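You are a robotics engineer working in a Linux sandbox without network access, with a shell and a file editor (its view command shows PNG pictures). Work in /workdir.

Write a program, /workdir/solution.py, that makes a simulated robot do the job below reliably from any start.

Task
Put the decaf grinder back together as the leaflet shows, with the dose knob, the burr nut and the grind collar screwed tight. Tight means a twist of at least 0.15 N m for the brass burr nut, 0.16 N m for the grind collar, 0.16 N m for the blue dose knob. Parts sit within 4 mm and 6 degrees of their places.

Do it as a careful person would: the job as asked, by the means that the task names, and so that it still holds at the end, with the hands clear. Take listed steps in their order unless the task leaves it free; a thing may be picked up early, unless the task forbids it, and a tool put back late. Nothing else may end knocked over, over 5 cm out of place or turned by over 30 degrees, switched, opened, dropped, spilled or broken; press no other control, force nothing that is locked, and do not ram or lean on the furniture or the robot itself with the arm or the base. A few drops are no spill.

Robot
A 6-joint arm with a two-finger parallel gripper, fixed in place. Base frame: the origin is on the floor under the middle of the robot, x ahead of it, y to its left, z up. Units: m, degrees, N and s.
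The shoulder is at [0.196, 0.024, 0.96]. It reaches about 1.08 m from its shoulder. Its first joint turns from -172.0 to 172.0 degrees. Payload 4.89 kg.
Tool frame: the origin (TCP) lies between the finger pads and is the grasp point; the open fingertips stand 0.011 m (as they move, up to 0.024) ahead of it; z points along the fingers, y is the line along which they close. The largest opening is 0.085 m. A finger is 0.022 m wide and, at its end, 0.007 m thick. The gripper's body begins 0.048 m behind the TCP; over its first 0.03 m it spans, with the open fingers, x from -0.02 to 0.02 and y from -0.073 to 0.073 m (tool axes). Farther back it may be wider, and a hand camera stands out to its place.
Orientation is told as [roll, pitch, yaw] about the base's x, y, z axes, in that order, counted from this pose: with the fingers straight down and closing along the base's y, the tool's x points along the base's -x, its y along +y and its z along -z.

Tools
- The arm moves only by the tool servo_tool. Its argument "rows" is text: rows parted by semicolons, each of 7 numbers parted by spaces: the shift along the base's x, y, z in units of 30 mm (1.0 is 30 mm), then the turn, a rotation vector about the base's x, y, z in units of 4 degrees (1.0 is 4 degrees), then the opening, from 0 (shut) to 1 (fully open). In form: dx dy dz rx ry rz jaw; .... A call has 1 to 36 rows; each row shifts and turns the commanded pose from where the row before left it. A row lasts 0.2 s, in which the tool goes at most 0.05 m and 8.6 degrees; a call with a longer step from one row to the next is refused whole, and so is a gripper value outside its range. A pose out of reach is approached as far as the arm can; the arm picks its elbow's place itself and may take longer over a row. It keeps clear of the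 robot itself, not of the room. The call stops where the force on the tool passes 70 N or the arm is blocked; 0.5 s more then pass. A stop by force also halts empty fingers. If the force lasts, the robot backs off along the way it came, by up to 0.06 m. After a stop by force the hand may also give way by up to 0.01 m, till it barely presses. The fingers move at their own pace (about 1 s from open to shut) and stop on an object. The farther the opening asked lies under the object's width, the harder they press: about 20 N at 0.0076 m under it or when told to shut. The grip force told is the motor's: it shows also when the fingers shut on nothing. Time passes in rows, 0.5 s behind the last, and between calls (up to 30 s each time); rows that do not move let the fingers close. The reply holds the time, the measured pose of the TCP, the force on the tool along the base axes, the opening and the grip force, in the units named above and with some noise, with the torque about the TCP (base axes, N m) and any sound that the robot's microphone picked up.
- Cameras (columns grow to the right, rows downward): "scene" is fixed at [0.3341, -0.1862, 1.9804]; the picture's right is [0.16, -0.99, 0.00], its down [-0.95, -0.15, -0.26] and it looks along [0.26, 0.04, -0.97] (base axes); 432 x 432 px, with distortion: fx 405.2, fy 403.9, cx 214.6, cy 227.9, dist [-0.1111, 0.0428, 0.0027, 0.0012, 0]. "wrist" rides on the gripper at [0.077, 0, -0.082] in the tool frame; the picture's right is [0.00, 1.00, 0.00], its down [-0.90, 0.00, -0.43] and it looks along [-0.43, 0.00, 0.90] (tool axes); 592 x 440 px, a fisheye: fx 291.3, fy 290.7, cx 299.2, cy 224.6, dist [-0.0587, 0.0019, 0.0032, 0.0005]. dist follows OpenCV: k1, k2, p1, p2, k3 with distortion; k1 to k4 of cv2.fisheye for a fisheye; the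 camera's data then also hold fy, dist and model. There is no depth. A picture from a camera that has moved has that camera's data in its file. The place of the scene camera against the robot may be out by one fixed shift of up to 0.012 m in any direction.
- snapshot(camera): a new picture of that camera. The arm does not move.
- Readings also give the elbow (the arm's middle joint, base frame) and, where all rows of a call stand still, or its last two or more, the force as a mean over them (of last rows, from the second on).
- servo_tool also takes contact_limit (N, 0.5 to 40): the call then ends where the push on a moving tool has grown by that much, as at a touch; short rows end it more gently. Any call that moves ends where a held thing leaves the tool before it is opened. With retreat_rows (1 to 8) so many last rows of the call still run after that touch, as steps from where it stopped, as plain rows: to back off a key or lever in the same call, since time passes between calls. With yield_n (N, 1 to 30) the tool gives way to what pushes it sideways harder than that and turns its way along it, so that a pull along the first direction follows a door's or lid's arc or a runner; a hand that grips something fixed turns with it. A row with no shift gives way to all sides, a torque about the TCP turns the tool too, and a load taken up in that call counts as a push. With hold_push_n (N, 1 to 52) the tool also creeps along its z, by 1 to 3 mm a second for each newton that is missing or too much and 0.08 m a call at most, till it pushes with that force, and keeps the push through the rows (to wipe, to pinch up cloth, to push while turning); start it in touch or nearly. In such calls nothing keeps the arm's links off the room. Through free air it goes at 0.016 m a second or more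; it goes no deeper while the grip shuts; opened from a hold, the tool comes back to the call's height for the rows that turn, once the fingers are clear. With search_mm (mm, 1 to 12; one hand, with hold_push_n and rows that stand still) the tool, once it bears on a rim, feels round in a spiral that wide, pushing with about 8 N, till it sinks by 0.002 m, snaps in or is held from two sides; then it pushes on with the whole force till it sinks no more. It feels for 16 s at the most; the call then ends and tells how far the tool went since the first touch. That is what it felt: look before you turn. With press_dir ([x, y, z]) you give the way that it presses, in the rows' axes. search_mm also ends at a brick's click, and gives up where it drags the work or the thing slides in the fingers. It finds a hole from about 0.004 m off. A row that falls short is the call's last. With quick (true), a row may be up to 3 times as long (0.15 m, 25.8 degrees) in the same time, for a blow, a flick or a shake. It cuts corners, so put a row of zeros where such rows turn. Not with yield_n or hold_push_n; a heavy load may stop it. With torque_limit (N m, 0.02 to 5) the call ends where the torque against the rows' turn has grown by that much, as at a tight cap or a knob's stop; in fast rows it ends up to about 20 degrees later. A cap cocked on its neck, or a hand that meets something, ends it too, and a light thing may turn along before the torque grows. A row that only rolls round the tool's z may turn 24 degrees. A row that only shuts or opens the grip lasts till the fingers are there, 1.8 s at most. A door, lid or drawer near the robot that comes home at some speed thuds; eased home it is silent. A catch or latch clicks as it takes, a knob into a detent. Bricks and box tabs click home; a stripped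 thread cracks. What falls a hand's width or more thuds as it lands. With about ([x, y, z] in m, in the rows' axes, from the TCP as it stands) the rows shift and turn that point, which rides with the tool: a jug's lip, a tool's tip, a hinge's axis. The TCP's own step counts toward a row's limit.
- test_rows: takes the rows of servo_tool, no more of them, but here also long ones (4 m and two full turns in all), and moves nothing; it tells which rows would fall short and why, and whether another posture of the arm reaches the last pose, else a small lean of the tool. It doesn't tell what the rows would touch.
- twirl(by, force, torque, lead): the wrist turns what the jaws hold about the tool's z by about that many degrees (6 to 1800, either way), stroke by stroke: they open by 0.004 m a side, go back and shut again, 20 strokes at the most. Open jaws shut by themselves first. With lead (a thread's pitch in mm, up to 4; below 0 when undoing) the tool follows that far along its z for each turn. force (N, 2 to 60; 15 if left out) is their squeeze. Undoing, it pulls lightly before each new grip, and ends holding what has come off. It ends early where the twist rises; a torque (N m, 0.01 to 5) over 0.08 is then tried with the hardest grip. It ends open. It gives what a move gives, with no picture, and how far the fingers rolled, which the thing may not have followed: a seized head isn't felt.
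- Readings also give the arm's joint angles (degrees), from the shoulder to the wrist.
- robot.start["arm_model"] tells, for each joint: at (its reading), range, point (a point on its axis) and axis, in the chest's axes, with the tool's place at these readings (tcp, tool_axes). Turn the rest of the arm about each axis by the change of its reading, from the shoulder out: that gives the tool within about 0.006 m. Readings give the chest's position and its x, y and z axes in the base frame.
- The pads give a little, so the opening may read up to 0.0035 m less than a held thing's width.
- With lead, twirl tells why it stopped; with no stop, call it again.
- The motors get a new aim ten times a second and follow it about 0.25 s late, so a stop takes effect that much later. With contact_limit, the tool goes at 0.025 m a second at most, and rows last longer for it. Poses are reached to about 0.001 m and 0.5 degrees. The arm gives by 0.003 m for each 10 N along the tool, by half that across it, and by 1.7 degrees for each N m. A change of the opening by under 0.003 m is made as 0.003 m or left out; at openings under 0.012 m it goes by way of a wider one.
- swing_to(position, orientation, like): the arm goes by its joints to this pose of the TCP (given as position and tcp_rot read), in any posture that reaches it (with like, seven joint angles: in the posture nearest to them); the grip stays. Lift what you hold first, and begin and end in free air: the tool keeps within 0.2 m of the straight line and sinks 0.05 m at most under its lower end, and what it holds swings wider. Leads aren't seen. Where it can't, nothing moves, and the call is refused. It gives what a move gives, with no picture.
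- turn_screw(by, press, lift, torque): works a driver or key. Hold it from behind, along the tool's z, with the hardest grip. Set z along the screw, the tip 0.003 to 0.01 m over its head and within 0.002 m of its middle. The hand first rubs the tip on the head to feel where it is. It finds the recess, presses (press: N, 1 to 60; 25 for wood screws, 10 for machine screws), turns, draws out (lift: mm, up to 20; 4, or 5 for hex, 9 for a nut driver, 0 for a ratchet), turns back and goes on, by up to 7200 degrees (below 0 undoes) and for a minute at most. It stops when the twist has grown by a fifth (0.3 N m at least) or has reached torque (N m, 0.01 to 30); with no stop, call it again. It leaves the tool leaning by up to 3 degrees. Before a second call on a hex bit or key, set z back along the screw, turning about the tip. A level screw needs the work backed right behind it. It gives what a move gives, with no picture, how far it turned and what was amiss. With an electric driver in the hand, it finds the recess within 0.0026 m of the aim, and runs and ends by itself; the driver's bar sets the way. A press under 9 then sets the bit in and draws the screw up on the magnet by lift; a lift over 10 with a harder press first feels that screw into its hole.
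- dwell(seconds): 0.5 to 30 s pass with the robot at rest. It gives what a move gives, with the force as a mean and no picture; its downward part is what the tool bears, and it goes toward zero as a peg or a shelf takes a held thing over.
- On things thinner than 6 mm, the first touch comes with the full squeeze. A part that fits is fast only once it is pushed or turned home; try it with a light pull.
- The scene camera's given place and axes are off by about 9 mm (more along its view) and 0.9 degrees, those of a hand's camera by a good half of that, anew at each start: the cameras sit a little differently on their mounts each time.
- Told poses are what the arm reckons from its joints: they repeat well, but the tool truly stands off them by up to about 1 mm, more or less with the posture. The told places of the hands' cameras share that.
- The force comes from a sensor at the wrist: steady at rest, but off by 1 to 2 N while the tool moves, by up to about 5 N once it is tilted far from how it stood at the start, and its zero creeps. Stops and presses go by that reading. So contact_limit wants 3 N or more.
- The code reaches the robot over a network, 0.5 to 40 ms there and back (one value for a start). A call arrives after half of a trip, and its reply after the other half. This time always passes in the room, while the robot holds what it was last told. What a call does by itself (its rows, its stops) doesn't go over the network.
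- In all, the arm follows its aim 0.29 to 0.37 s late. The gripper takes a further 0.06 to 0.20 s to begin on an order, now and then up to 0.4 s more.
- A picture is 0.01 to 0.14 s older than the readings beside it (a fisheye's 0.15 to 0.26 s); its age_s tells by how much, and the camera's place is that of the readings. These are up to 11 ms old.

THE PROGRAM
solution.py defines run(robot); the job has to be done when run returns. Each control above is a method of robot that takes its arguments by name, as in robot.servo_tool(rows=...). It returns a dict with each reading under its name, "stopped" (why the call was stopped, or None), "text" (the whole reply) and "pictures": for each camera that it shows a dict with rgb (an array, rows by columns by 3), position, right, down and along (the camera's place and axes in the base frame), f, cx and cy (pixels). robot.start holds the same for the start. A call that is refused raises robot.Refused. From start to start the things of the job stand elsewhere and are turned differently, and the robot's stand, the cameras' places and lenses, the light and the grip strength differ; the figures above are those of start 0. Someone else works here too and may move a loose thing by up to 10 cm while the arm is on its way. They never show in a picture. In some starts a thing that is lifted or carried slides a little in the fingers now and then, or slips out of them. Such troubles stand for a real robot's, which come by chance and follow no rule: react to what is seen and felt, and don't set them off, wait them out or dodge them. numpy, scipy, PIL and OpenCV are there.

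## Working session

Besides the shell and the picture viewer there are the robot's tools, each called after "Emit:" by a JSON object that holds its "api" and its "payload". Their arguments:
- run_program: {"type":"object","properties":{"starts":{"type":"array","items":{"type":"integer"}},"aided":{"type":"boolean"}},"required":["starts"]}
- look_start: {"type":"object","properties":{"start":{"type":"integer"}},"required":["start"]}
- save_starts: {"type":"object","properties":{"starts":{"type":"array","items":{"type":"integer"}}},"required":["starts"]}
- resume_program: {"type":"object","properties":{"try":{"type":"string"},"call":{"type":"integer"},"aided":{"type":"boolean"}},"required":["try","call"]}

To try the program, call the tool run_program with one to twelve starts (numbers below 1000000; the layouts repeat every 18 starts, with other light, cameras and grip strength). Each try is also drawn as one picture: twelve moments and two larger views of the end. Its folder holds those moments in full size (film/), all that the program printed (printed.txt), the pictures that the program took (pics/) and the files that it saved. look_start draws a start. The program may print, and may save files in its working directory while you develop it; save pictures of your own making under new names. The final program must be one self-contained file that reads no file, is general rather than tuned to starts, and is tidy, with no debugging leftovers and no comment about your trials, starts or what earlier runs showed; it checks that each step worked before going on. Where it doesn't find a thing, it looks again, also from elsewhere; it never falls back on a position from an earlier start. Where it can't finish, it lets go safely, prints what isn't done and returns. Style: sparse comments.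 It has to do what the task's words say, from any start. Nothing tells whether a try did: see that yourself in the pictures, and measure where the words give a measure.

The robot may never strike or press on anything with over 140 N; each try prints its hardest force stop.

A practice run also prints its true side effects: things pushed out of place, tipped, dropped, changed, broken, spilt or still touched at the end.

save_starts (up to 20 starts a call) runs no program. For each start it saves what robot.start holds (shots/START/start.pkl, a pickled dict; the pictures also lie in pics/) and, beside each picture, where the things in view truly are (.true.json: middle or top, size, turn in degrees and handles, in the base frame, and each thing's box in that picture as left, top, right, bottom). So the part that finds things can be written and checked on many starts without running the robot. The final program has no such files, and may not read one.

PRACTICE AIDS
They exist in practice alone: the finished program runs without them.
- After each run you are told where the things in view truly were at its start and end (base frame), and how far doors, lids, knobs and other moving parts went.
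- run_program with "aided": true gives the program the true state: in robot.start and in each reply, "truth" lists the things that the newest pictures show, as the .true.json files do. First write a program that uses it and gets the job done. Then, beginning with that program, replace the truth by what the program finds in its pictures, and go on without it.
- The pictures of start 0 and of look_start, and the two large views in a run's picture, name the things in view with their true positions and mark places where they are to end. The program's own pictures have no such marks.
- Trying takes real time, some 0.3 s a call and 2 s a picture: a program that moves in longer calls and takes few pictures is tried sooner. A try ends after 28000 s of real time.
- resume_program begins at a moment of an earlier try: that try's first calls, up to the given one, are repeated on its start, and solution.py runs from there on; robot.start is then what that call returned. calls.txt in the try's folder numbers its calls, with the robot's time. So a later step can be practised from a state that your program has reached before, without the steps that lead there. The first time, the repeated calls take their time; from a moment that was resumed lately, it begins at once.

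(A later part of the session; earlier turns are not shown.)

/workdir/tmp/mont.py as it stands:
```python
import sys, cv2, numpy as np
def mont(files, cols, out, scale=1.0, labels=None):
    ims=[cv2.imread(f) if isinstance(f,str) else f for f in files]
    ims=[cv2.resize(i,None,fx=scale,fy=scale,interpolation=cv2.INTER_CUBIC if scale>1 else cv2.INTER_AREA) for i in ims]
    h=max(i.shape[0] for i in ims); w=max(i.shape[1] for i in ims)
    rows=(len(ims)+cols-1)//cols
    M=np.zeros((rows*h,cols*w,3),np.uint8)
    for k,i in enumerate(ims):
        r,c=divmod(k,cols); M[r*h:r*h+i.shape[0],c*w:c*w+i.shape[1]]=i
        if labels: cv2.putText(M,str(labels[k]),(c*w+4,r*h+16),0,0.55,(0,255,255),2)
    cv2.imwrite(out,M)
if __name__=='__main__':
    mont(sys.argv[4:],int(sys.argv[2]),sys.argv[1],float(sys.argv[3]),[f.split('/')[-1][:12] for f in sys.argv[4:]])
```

```bash
cd /workdir && cat > lib0.py <<'E'
import math, time, pickle
import numpy as np, cv2
from scipy.spatial.transform import Rotation as Rot

R0 = np.diag([-1.0, 1.0, -1.0])
def unit(v):
    v = np.asarray(v, float); return v / np.linalg.norm(v)
def rpy_to_R(rpy): return Rot.from_euler('xyz', rpy, degrees=True).as_matrix() @ R0
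def R_to_rpy(R): return Rot.from_matrix(R @ R0).as_euler('xyz', degrees=True)
def down(yaw): return rpy_to_R([0, 0, yaw])

class Cam:
    def __init__(s, p):
        s.rgb = p.get('rgb'); s.pos = np.array(p['position'], float)
        M = np.array([p['right'], p['down'], p['along']], float).T
        u, _, vt = np.linalg.svd(M); s.R = u @ vt
        s.f = np.array([p['f'], p.get('fy', p['f'])]); s.c = np.array([p['cx'], p['cy']])
        s.dist = np.array(p['dist'], float); s.fish = p['model'] == 'fisheye'
    def project(s, P):
        Q = (np.asarray(P, float) - s.pos) @ s.R
        x, y, z = Q[..., 0], Q[..., 1], Q[..., 2]; k = s.dist
        if s.fish:
            r = np.hypot(x, y) + 1e-12; t = np.arctan2(r, z); t2 = t * t
            g = t * (1 + t2 * (k[0] + t2 * (k[1] + t2 * (k[2] + t2 * k[3])))) / r
            return np.stack([x * g, y * g], -1) * s.f + s.c
        x = x / z; y = y / z; r2 = x * x + y * y
        g = 1 + r2 * (k[0] + r2 * (k[1] + r2 * k[4]))
        return np.stack([x * g + 2 * k[2] * x * y + k[3] * (r2 + 2 * x * x), y * g + k[2] * (r2 + 2 * y * y) + 2 * k[3] * x * y], -1) * s.f + s.c
    def rays(s, uv):
        uv = np.asarray(uv, float); q = (uv - s.c) / s.f; k = s.dist
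        if s.fish:
            d = np.linalg.norm(q, axis=-1) + 1e-12; t = d.copy()
            for _ in range(12):
                t2 = t * t; t = d / (1 + t2 * (k[0] + t2 * (k[1] + t2 * (k[2] + t2 * k[3]))))
            v = np.concatenate([q * (np.sin(t) / d)[..., None], np.cos(t)[..., None]], -1)
        else:
            K = np.array([[s.f[0], 0, s.c[0]], [0, s.f[1], s.c[1]], [0, 0, 1]])
            n = cv2.undistortPoints(uv.reshape(-1, 1, 2), K, k).reshape(uv.shape)
            v = np.concatenate([n, np.ones(n.shape[:-1] + (1,))], -1); v /= np.linalg.norm(v, axis=-1, keepdims=True)
        return v @ s.R.T
    def on_plane(s, uv, z):
        d = s.rays(uv); return s.pos + d * ((z - s.pos[2]) / d[..., 2])[..., None]

class Arm:
    def __init__(s, robot):
        s.r = robot; s.last = robot.start
        s.p = np.array(robot.start['position'], float); s.R = rpy_to_R(robot.start['tcp_rot'])
        s.jaw = min(1.0, robot.start['finger_gap'] / 0.085); s.log = []
    def rows(s, p, R, jaw, step=0.045, turn=8.0):
        dp = np.asarray(p, float) - s.p; rv = Rot.from_matrix(R @ s.R.T).as_rotvec(degrees=True)
        n = max(1, int(math.ceil(max(np.linalg.norm(dp) / step, np.linalg.norm(rv) / turn))))
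        return [list(dp / n / 0.03) + list(rv / n / 4) + [jaw]] * n
    def send(s, rows, **kw):
        for i in range(0, len(rows), 36):
            s.last = s.r.servo_tool(rows='; '.join(' '.join('%.5f' % v for v in r) for r in rows[i:i + 36]), **kw)
            if s.last['stopped']: break
        return s.last
    def move(s, p=None, R=None, jaw=None, step=0.045, turn=8.0, still=0, **kw):
        p = s.p if p is None else np.asarray(p, float); R = s.R if R is None else R
        s.jaw = s.jaw if jaw is None else jaw
        r = s.send(s.rows(p, R, s.jaw, step, turn) + [[0] * 6 + [s.jaw]] * still, **kw)
        if r['stopped'] or kw:
            s.p = np.array(r['position']); s.R = rpy_to_R(r['tcp_rot'])
        else: s.p, s.R = p, R
        return r
    def snap(s, name='wrist'):
        r = s.r.snapshot(camera=name); s.log.append(r); return Cam(r['pictures'][name])
E
python3 - <<'E'
from lib0 import *
d=pickle.load(open('shots/0/start.pkl','rb'))
print(d.keys())
c=Cam(d['pictures']['scene'] if 'pictures' in d else d['scene'])
print(c.on_plane(np.array([[57,147],[181,157.]]),0.74))
for z in (0.95,1.0,1.05): print(z,c.on_plane(np.array([[43,60],[184,72.]]),z))
print(c.on_plane(np.array([[205,184],[198,232.]]),0.9))
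print(c.on_plane(np.array([[190,161],[234,166.],[173,253],[221,259],[8,263],[382,323],[393,124]]),0.75))
E
```

```text
dict_keys(['stopped', 'text', 'time_s', 'position', 'tcp_rot', 'ft_force', 'ft_torque', 'finger_gap', 'gripper_force', 'joint angles', 'elbow', 'chest position', 'chest axes', 'pictures', 'arm_model'])
[[0.86576097 0.44648989 0.74      ]
 [0.8907168  0.01598719 0.74      ]]
0.95 [[1.06173239 0.46948766 0.95      ]
 [1.07550895 0.0246808  0.95      ]]
1.0 [[1.02642414 0.43767052 1.        ]
 [1.0395322  0.01444785 1.        ]]
1.05 [[0.99111589 0.40585338 1.05      ]
 [1.00355545 0.00421489 1.05      ]]
[[ 0.74621256 -0.09312643  0.9       ]
 [ 0.60326305 -0.09721789  0.9       ]]
[[ 0.87646125 -0.01776266  0.75      ]
 [ 0.88127676 -0.16408333  0.75      ]
 [ 0.56204956 -0.01955247  0.75      ]
 [ 0.56672928 -0.16927435  0.75      ]
 [ 0.44665381  0.49371395  0.75      ]
 [ 0.44723552 -0.6795573   0.75      ]
 [ 1.13182004 -0.68856199  0.75      ]]
```

```bash
cd /workdir && cat > main_leaf.py <<'E'

CAM_T = np.array([0.077, 0, -0.082])
def run(robot):
    import os
    print(os.getcwd(), os.listdir('.'))
    a = Arm(robot)
    R = rpy_to_R([0, -30, 3])
    A = np.array([0.866, 0.446, 0.745]); B = np.array([0.891, 0.016, 0.745]); up = np.array([0.167, 0.008, 0.24])
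    n = unit([-0.82, -0.04, 0.57])
    a.move([0.6, 0.2, 1.15], R)
    for j, v in enumerate((0.76, 0.47, 0.18)):
        cols = range(6) if j % 2 == 0 else range(5, -1, -1)
        for i in cols:
            P = A + (B - A) * (i + 0.5) / 6 + up * (v + 0.04)
            c = P + n * 0.16
            r = a.move(c - R @ CAM_T, R, still=2)
            print(j, i, r['position'], r['stopped'])
            a.snap()
    a.move([0.7, 0.1, 1.1], down(0))
    print(a.last['text'])
    pickle.dump(a.log, open('log.pkl', 'wb'))
E
cat lib0.py main_leaf.py > solution.py
```

```text
(no output)
```

Emit:
{"api": "run_program", "payload": {"starts": [0], "aided": true}}

```text
start 0: the program ran to its end; ended at 34 s after 38 calls; force stops 0; side effects: none; picture: runs/003_start0/film.png
truly, at the start (base frame, m): grounds pan middle [0.502, -0.411, 0.753], turned -2.0 degrees; dosing star middle [0.613, -0.283, 0.753], turned -106.0 degrees; green sweeper middle [0.493, -0.237, 0.748], turned 130.0 degrees; clear doser ring middle [0.617, -0.423, 0.771], turned -84.0 degrees; silver doser lid middle [0.519, -0.56, 0.755], turned -52.0 degrees; lower burr middle [0.658, 0.08, 0.753], turned -67.0 degrees; upper burr carrier middle [0.778, 0.064, 0.767], turned 78.0 degrees; red stop pin middle [0.47, 0.085, 0.763], turned -45.0 degrees; bean hopper middle [0.856, -0.269, 0.79], turned 113.0 degrees; finger guard middle [0.673, -0.526, 0.77], turned 46.0 degrees; black hopper lid middle [0.823, -0.445, 0.755], turned -113.0 degrees; blue dose knob middle [0.6, 0.29, 0.747], turned -34.0 degrees; brass burr nut middle [0.708, 0.332, 0.747], turned -49.0 degrees; grind collar middle [0.744, 0.222, 0.769], turned -24.0 degrees
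truly, at the end (base frame, m): grounds pan middle [0.502, -0.411, 0.753], turned -2.0 degrees; dosing star middle [0.613, -0.283, 0.753], turned -106.0 degrees; green sweeper middle [0.493, -0.237, 0.748], turned 130.0 degrees; clear doser ring middle [0.617, -0.423, 0.771], turned -84.0 degrees; silver doser lid middle [0.519, -0.56, 0.755], turned -52.0 degrees; lower burr middle [0.658, 0.08, 0.753], turned -67.0 degrees; small spring middle [0.577, 0.085, 0.746], turned 107.0 degrees; small spring middle [0.515, 0.294, 0.748], turned 17.0 degrees; small spring middle [0.497, -0.157, 0.748], turned -98.0 degrees; upper burr carrier middle [0.778, 0.064, 0.767], turned 78.0 degrees; red stop pin middle [0.47, 0.085, 0.763], turned -45.0 degrees; bean hopper middle [0.856, -0.269, 0.79], turned 113.0 degrees; finger guard middle [0.673, -0.526, 0.77], turned 46.0 degrees; black hopper lid middle [0.823, -0.445, 0.755], turned -113.0 degrees; blue dose knob middle [0.6, 0.29, 0.747], turned -34.0 degrees; brass burr nut middle [0.708, 0.332, 0.747], turned -49.0 degrees
/workdir/runs/003_start0 ['.link', 'solution.py', 'printed.txt', 'pics']
0 0 [0.972, 0.4133, 0.997] None
0 1 [0.9767, 0.3414, 0.9971] None
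0 2 [0.9807, 0.2704, 0.9971] None
0 3 [0.9852, 0.1981, 0.9972] None
0 4 [0.9898, 0.1265, 0.9973] None
0 5 [0.9934, 0.0547, 0.9971] None
1 5 [0.9446, 0.0528, 0.928] None
1 4 [0.9408, 0.1243, 0.9281] None
1 3 [0.9366, 0.1959, 0.9277] None
1 2 [0.9328, 0.2672, 0.9283] None
1 1 [0.9283, 0.3392, 0.9277] None
1 0 [0.9236, 0.4107, 0.9277] None
2 0 [0.8755, 0.4079, 0.8584] None
2 1 [0.8797, 0.3365, 0.8578] None
2 2 [0.8839, 0.2644, 0.8582] None
2 3 [0.8881, 0.1936, 0.8585] None
2 4 [0.8924, 0.1217, 0.8578] None
2 5 [0.897, 0.05, 0.8582] None
time_s: 34.1
position: [0.695, 0.097, 1.1016]
tcp_rot: [0.0, 0.0, -0.1]
ft_force: [0.6, -0.4, -1.0]
ft_torque: [0.07, 0.07, -0.01]
finger_gap: 0.0851
gripper_force: 0.0
joint angles: [-3.3, 18.7, 0.0, 74.0, 92.8, 90.0, -3.2]
elbow: [0.197, -0.0011, 1.3619]
joints allow a turn about the tool's z of: [170.0, -170.0]
chest position: [0.0001, -0.0, 0.96]
chest axes: [[1.0, 0.0, -0.0001], [0.0, 1.0, 0.0], [0.0001, 0.0, 1.0]]
```

```bash
cd /workdir && ls runs/003_start0 runs/003_start0/pics | head -70; cat runs/003_start0/calls.txt | head; python3 - <<'E'
import sys; sys.path.insert(0,'tmp')
from mont import mont
from lib0 import *
L=pickle.load(open('runs/003_start0/log.pkl','rb'))
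ims=[]
for r in L:
    c=Cam(r['pictures']['wrist'])
    ims.append(c.rgb[::-1,::-1,::-1].copy())
mont(ims[:6],3,'tmp/a.png',1.0)
E
```

```text
runs/003_start0:
calls.txt
film
film.png
log.pkl
pics
printed.txt
solution.py

runs/003_start0/pics:
000_scene.json
000_scene.png
000_wrist.json
000_wrist.png
004_wrist.json
004_wrist.png
006_wrist.json
006_wrist.png
008_wrist.json
008_wrist.png
010_wrist.json
010_wrist.png
013_wrist.json
013_wrist.png
015_wrist.json
015_wrist.png
017_wrist.json
017_wrist.png
019_wrist.json
019_wrist.png
022_wrist.json
022_wrist.png
024_wrist.json
024_wrist.png
026_wrist.json
026_wrist.png
028_wrist.json
028_wrist.png
031_wrist.json
031_wrist.png
033_wrist.json
033_wrist.png
035_wrist.json
035_wrist.png
037_wrist.json
037_wrist.png
040_wrist.json
040_wrist.png
042_wrist.json
042_wrist.png
1 4.0 s servo_tool
2 6.9 s servo_tool
3 6.9 s snapshot
4 8.4 s servo_tool
5 8.4 s snapshot
6 9.8 s servo_tool
7 9.8 s snapshot
8 11.3 s servo_tool
9 11.3 s snapshot
10 12.7 s servo_tool
```

View /workdir/tmp/a.png

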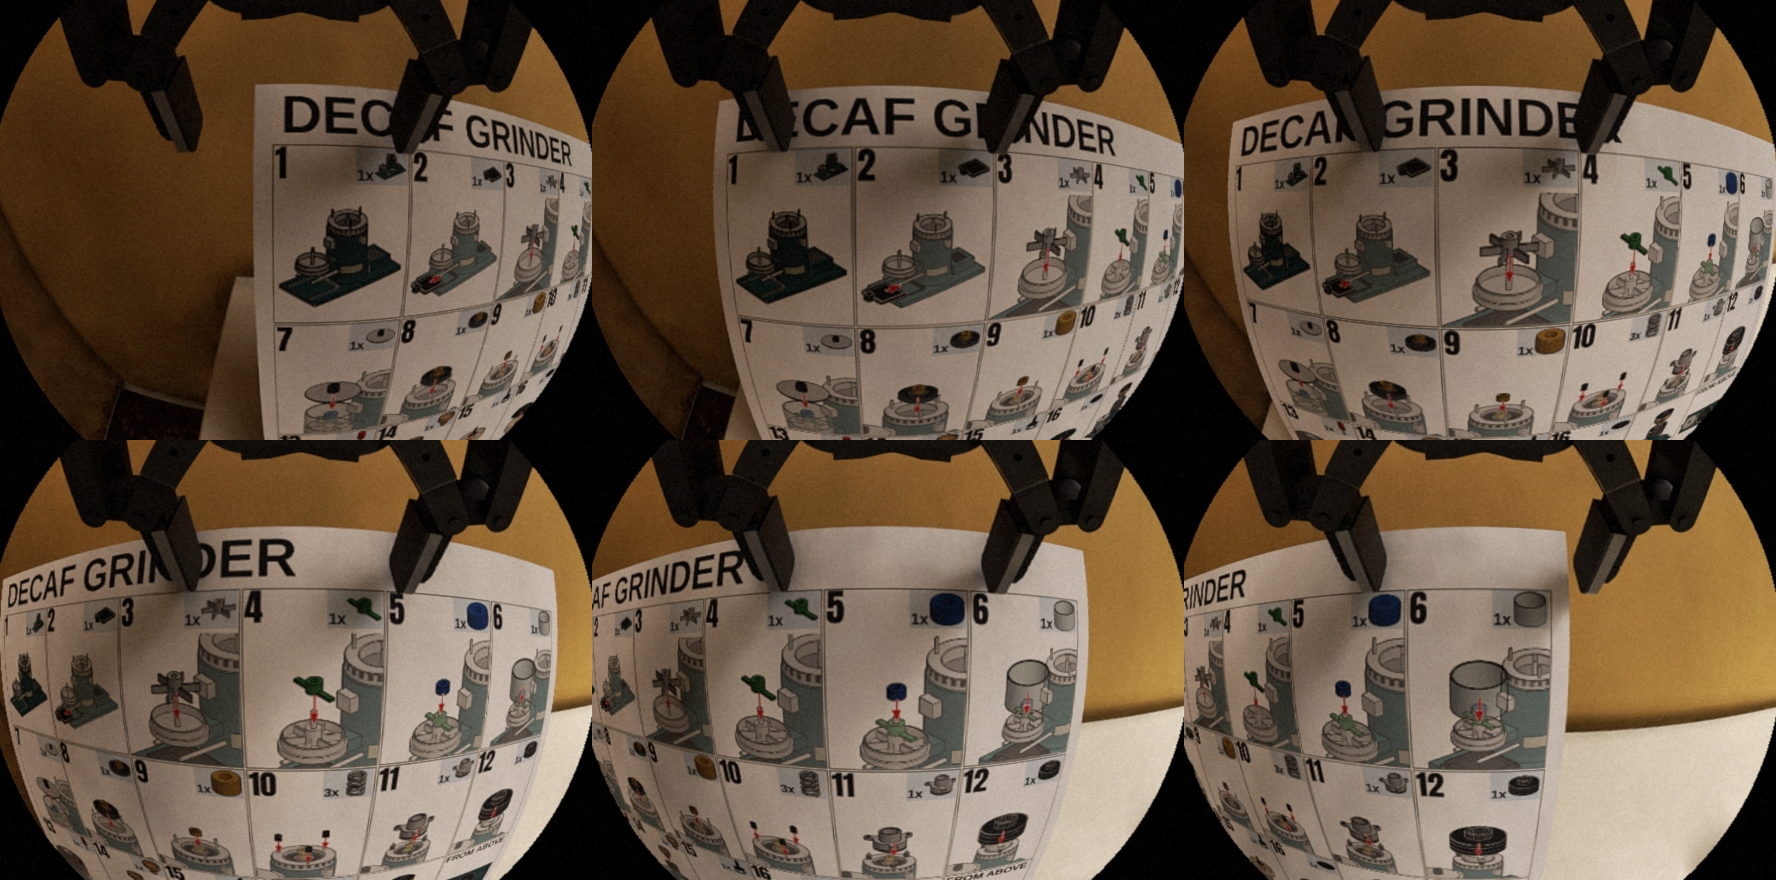

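```bash
cd /workdir && python3 - <<'E'
import sys; sys.path.insert(0,'tmp')
from mont import mont
from lib0 import *
L=pickle.load(open('runs/003_start0/log.pkl','rb'))
ims=[]
for r in L:
    c=Cam(r['pictures']['wrist'])
    im=c.rgb[::-1,::-1,::-1].astype(float)
    im=im[125:345,195:400]
    im=np.clip(im/np.percentile(im.reshape(-1,3),90,axis=0),0,1)**0.7*255
    ims.append(im.astype(np.uint8))
ims=ims[:6]+ims[6:12][::-1]+ims[12:]
mont(ims[:6],3,'tmp/a.png',3.0)
mont(ims[6:12],3,'tmp/b.png',3.0)
mont(ims[12:],3,'tmp/c.png',3.0)
E
```

```text
(no output)
```

View /workdir/tmp/a.png

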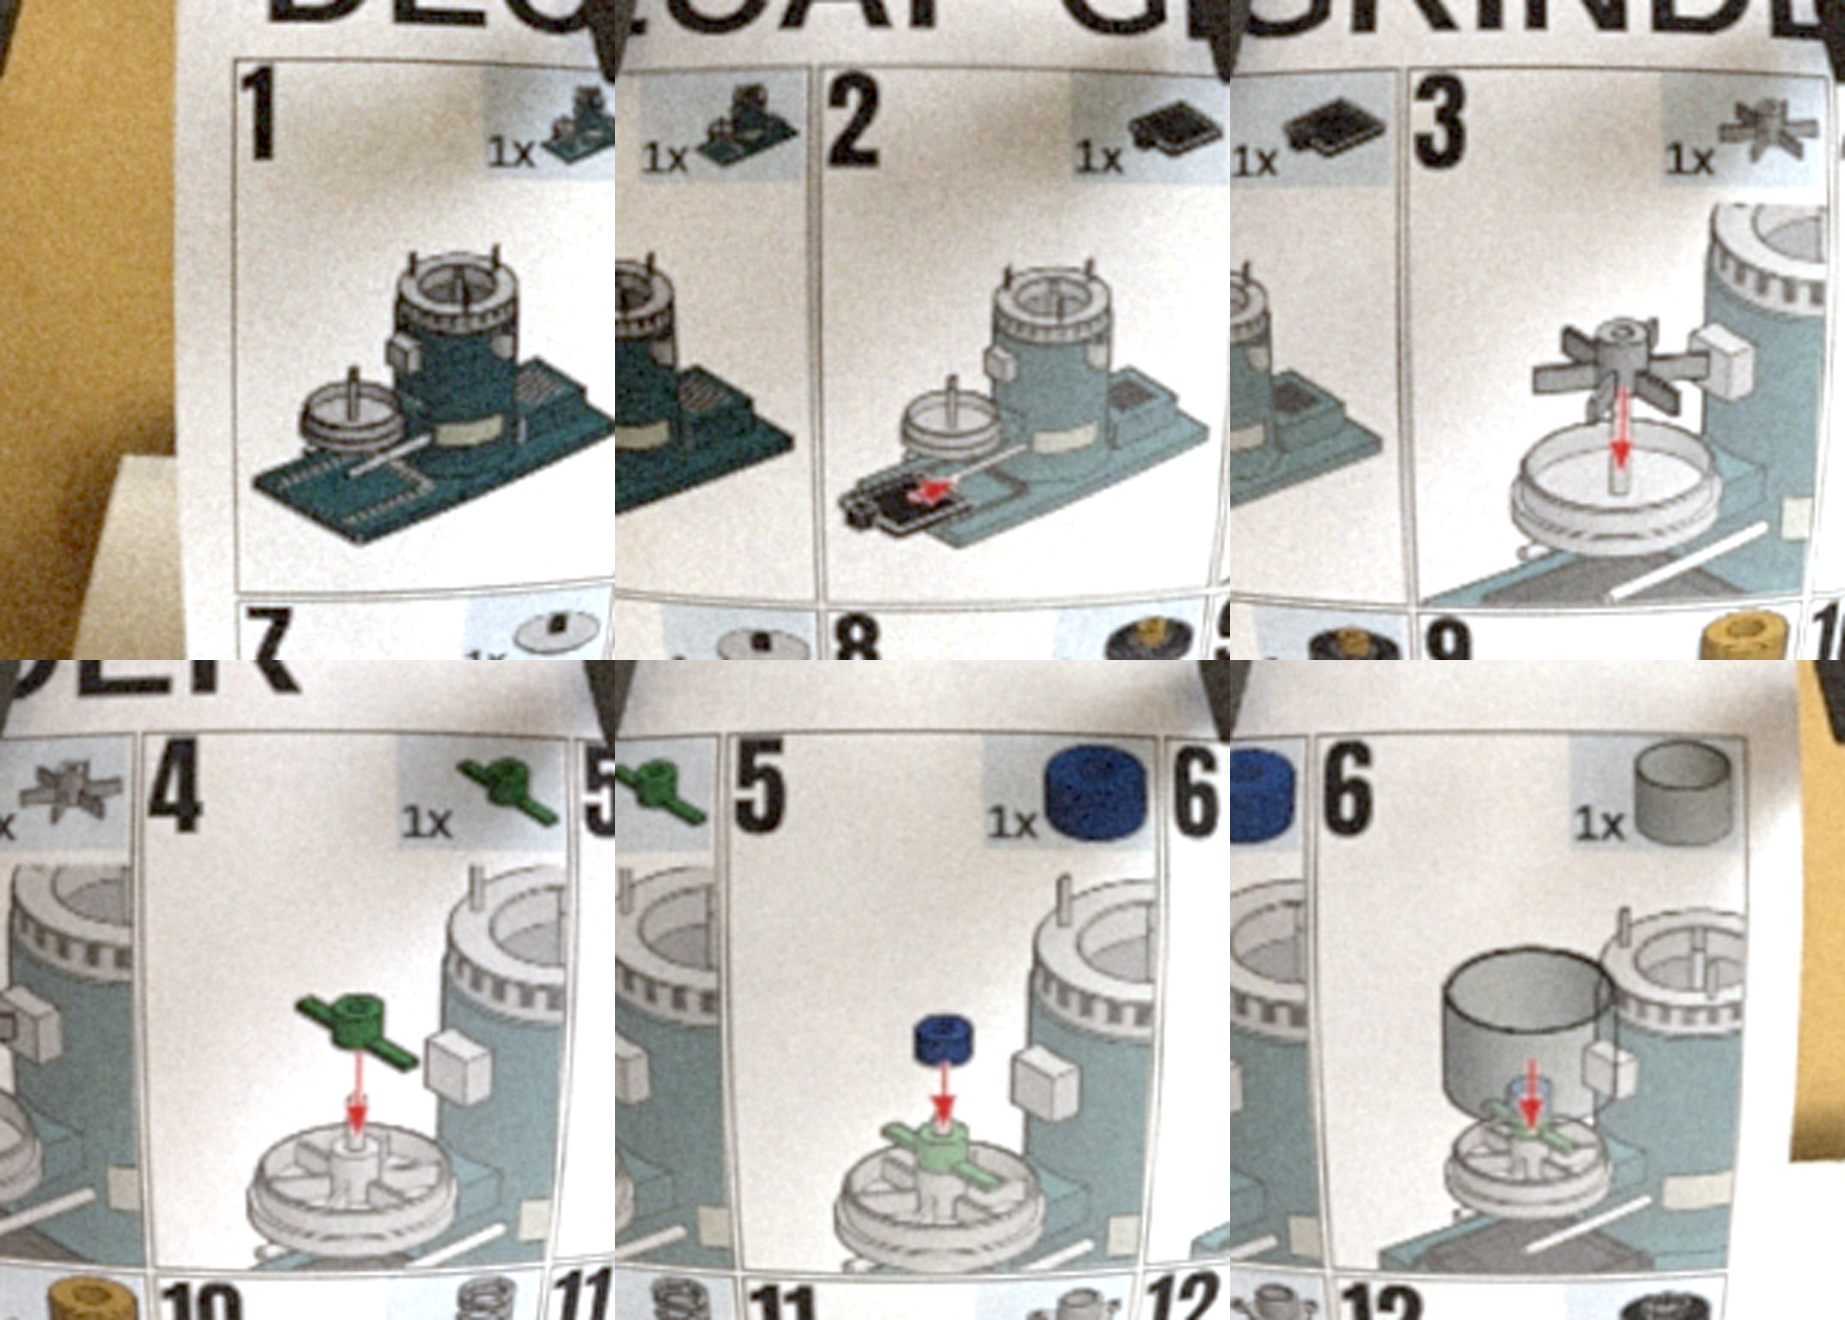

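View /workdir/tmp/b.png

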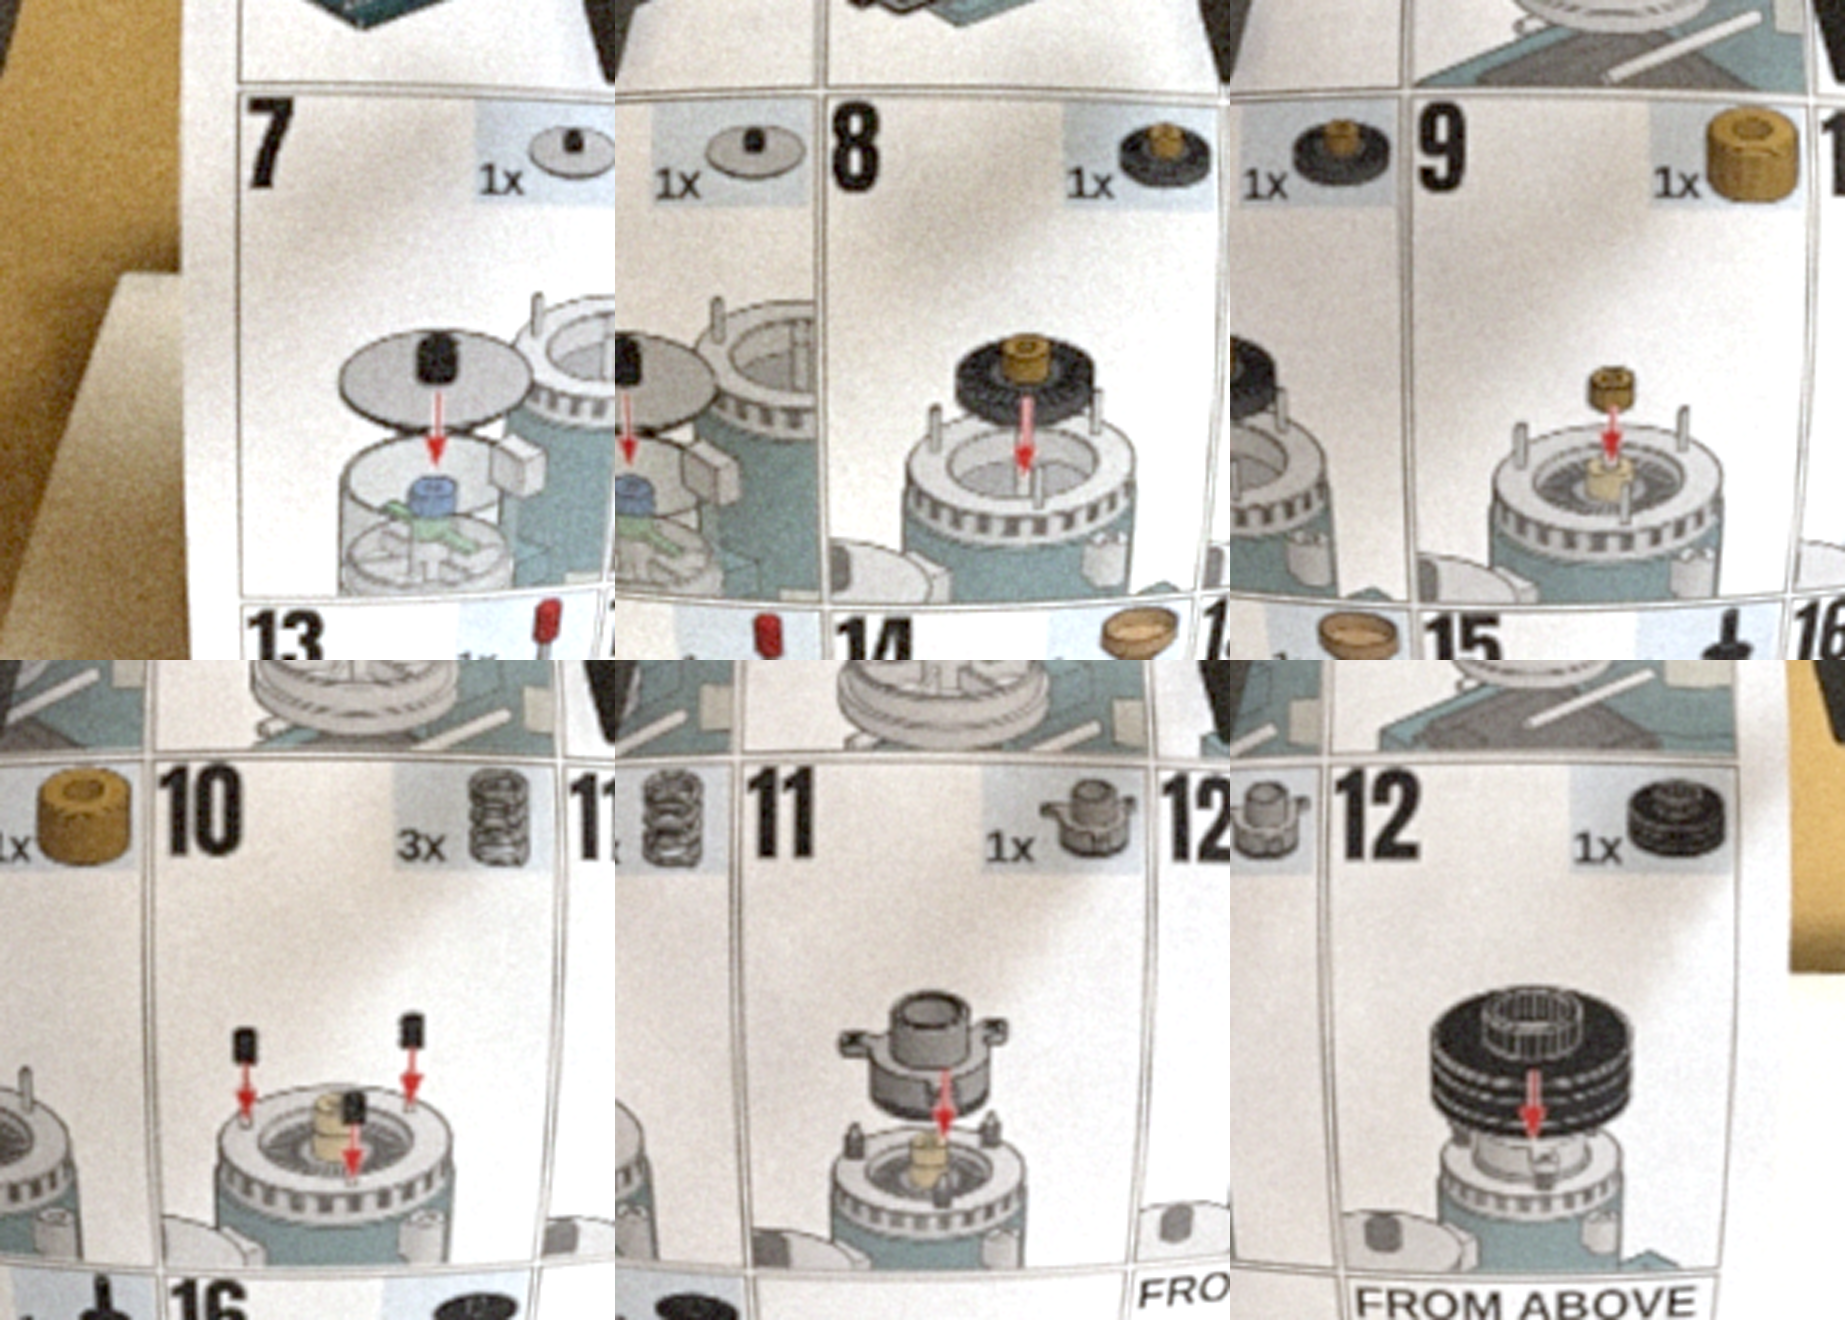

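View /workdir/tmp/c.png

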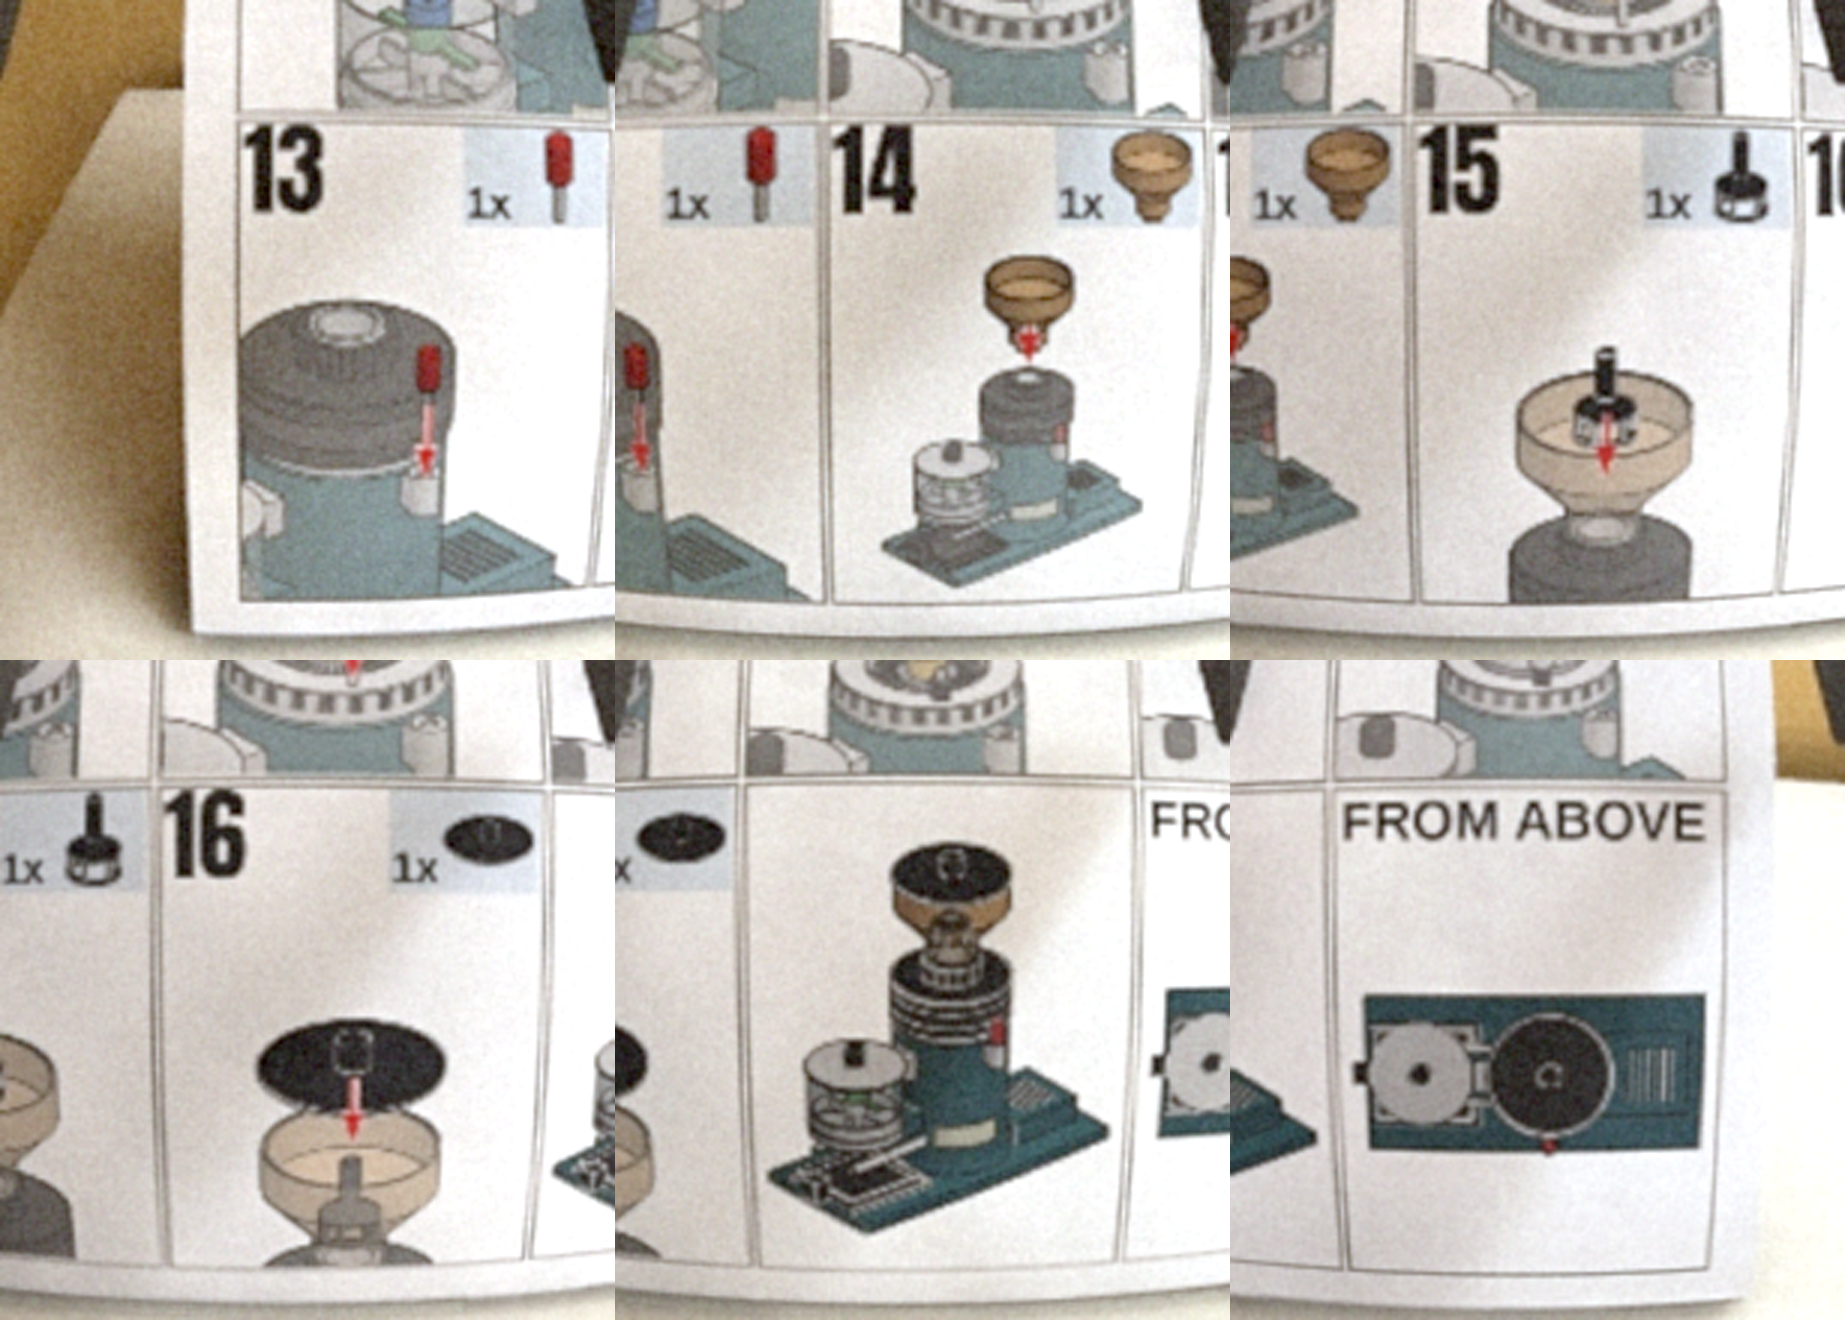

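```bash
cd /workdir && cat > main_survey.py <<'E'

CAM_T = np.array([0.077, 0, -0.082]); CAM_A = unit([-0.43, 0, 0.9026])
def view(a, P, d, yaw, pitch=0, tag=''):
    R = rpy_to_R([0, pitch, yaw])
    c = np.array(P) - d * (R @ CAM_A)
    p = c - R @ CAM_T
    return p, R
def run(robot):
    a = Arm(robot)
    def go(P, d, yaw, pitch, tag, safe=1.06):
        p, R = view(a, P, d, yaw, pitch)
        if safe:
            a.move([a.p[0], a.p[1], max(a.p[2], safe)]); a.move([p[0], p[1], max(p[2], safe)], R)
        r = a.move(p, R, still=3)
        print(len(a.log), tag, np.round(p, 3), r['position'], r['tcp_rot'], r['stopped'])
        a.snap(); a.log[-1]['tag'] = tag
    for yaw in (0, 60, 120, -60, -120):
        go([0.69, -0.095, 0.87], 0.3, yaw, 0, 'grinder')
    for yaw in (0, 90, -90, -150):
        go([0.746, -0.093, 0.9], 0.18, yaw, 0, 'tower')
    for yaw in (0, 80, -80):
        go([0.603, -0.097, 0.83], 0.19, yaw, 0, 'doser')
    go([0.62, -0.097, 0.80], 0.26, 0, -30, 'front')
    go([0.66, -0.097, 0.83], 0.28, 70, -35, 'side')
    go([0.66, -0.097, 0.83], 0.28, -70, -35, 'side')
    T = {t['name']: t for t in robot.start['truth']}
    T['lying'] = dict(centre=[0.577, 0.085, 0.746], size=[0, 0, 0.012])
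    T['spring'] = dict(centre=[0.515, 0.294, 0.748], size=[0, 0, 0.016])
    for n, t in T.items():
        h = t['size'][2]
        yaw = 0 if t['centre'][0] < 0.7 or t['centre'][1] < -0.2 else 0
        go(t['centre'], 0.15 + h * 0.7, yaw, 0, n, safe=0.97 if abs(a.p[1] + 0.09) > 0.15 and (a.p[1] + 0.09) * (t['centre'][1] + 0.09) > 0 else 1.02)
        go(t['centre'], 0.19 + h * 0.7, yaw, -30, n, safe=0)
    a.move(a.p + [0, 0, 0.2], down(0))
    pickle.dump(a.log, open('log.pkl', 'wb'))
E
cat lib0.py main_survey.py > solution.py
```

```text
(no output)
```

Emit:
{"api": "run_program", "payload": {"starts": [0], "aided": true}}

```text
start 0: the program ran to its end; ended at 219 s after 157 calls; force stops 0; side effects: none; picture: runs/004_start0/film.png
truly, at the start (base frame, m): grounds pan middle [0.502, -0.411, 0.753], turned -2.0 degrees; dosing star middle [0.613, -0.283, 0.753], turned -106.0 degrees; green sweeper middle [0.493, -0.237, 0.748], turned 130.0 degrees; clear doser ring middle [0.617, -0.423, 0.771], turned -84.0 degrees; silver doser lid middle [0.519, -0.56, 0.755], turned -52.0 degrees; lower burr middle [0.658, 0.08, 0.753], turned -67.0 degrees; upper burr carrier middle [0.778, 0.064, 0.767], turned 78.0 degrees; red stop pin middle [0.47, 0.085, 0.763], turned -45.0 degrees; bean hopper middle [0.856, -0.269, 0.79], turned 113.0 degrees; finger guard middle [0.673, -0.526, 0.77], turned 46.0 degrees; black hopper lid middle [0.823, -0.445, 0.755], turned -113.0 degrees; blue dose knob middle [0.6, 0.29, 0.747], turned -34.0 degrees; brass burr nut middle [0.708, 0.332, 0.747], turned -49.0 degrees; grind collar middle [0.744, 0.222, 0.769], turned -24.0 degrees
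truly, at the end (base frame, m): grounds pan middle [0.502, -0.411, 0.753], turned -2.0 degrees; dosing star middle [0.613, -0.283, 0.753], turned -106.0 degrees; green sweeper middle [0.493, -0.237, 0.748], turned 130.0 degrees; clear doser ring middle [0.617, -0.423, 0.771], turned -84.0 degrees; silver doser lid middle [0.519, -0.56, 0.755], turned -52.0 degrees; lower burr middle [0.658, 0.08, 0.753], turned -67.0 degrees; small spring middle [0.577, 0.085, 0.746], turned 107.0 degrees; small spring middle [0.515, 0.294, 0.748], turned 17.0 degrees; small spring middle [0.497, -0.157, 0.748], turned -98.0 degrees; upper burr carrier middle [0.778, 0.064, 0.767], turned 78.0 degrees; red stop pin middle [0.47, 0.085, 0.763], turned -45.0 degrees; bean hopper middle [0.856, -0.269, 0.79], turned 113.0 degrees; finger guard middle [0.673, -0.526, 0.77], turned 46.0 degrees; black hopper lid middle [0.823, -0.445, 0.755], turned -113.0 degrees; blue dose knob middle [0.6, 0.29, 0.747], turned -34.0 degrees; brass burr nut middle [0.708, 0.332, 0.747], turned -49.0 degrees
8 dosing star [ 0.549 -0.283  0.838] [0.5484, -0.2846, 0.8388] [0.6, -30.1, -0.9] None
19 green sweeper [ 0.501 -0.237  0.812] [0.5, -0.239, 0.8121] [-0.1, -0.2, -0.7] None
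20 green sweeper [ 0.435 -0.237  0.83 ] [0.4345, -0.2385, 0.8297] [0.2, -29.9, -0.7] None
21 clear doser ring [ 0.611 -0.423  0.864] [0.6104, -0.4245, 0.8634] [0.0, 0.0, -0.5] None
22 clear doser ring [ 0.532 -0.423  0.871] [0.5318, -0.4246, 0.8708] [0.4, -30.2, -0.7] None
23 silver doser lid [ 0.522 -0.56   0.827] [0.5213, -0.5619, 0.8274] [0.0, -0.2, -0.5] None
24 silver doser lid [ 0.453 -0.56   0.842] [0.4523, -0.5623, 0.8419] [0.3, -29.9, -0.5] None
25 lower burr [0.663 0.08  0.823] [0.6618, 0.0785, 0.823] [-0.2, -0.1, -0.6] None
26 lower burr [0.594 0.08  0.838] [0.5933, 0.0786, 0.8389] [0.2, -30.2, -0.6] None
27 upper burr carrier [0.774 0.064 0.855] [0.7731, 0.0621, 0.8548] [-0.1, -0.2, -0.6] None
28 upper burr carrier [0.698 0.064 0.864] [0.6969, 0.0629, 0.864] [0.2, -30.0, -0.6] None
29 red stop pin [0.469 0.085 0.845] [0.4677, 0.0838, 0.8458] [0.1, 0.0, -0.6] None
30 red stop pin [0.395 0.085 0.856] [0.4068, 0.0838, 0.8547] [0.1, -25.0, -0.5] None
31 bean hopper [ 0.838 -0.269  0.907] [0.8502, -0.27, 0.9055] [0.0, 5.2, -0.3] None
32 bean hopper [ 0.749 -0.269  0.905] [0.7611, -0.2696, 0.9037] [0.3, -24.7, -0.5] None
33 finger guard [ 0.667 -0.526  0.862] [0.6792, -0.5272, 0.8603] [-0.1, 5.2, -0.3] None
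34 finger guard [ 0.589 -0.526  0.869] [0.6011, -0.5268, 0.8688] [0.1, -24.6, -0.5] None
35 black hopper lid [ 0.826 -0.445  0.827] [0.814, -0.453, 0.8261] [-0.1, 1.9, -0.5] None
36 black hopper lid [ 0.757 -0.445  0.842] [0.7443, -0.4532, 0.8408] [0.1, -27.9, -0.6] None
37 blue dose knob [0.609 0.29  0.809] [0.5963, 0.2807, 0.8072] [-0.1, 2.1, -0.5] None
38 blue dose knob [0.544 0.29  0.827] [0.5315, 0.2809, 0.8261] [0.3, -28.1, -0.6] None
39 brass burr nut [0.717 0.332 0.809] [0.7049, 0.3226, 0.8076] [-0.1, 1.8, -0.5] None
40 brass burr nut [0.652 0.332 0.827] [0.6399, 0.323, 0.8262] [0.2, -28.2, -0.6] None
41 grind collar [0.739 0.222 0.859] [0.7267, 0.2129, 0.8582] [-0.2, 1.9, -0.4] None
42 grind collar [0.662 0.222 0.867] [0.6496, 0.213, 0.866] [0.0, -27.9, -0.4] None
43 lying [0.586 0.085 0.807] [0.5738, 0.0759, 0.806] [-0.3, 2.1, -0.3] None
44 lying [0.521 0.085 0.826] [0.5085, 0.0753, 0.8249] [0.4, -28.0, -0.5] None
45 spring [0.523 0.294 0.812] [0.5102, 0.2849, 0.8107] [-0.1, 1.9, -0.6] None
46 spring [0.457 0.294 0.83 ] [0.4448, 0.285, 0.8289] [0.2, -28.2, -0.6] None
```

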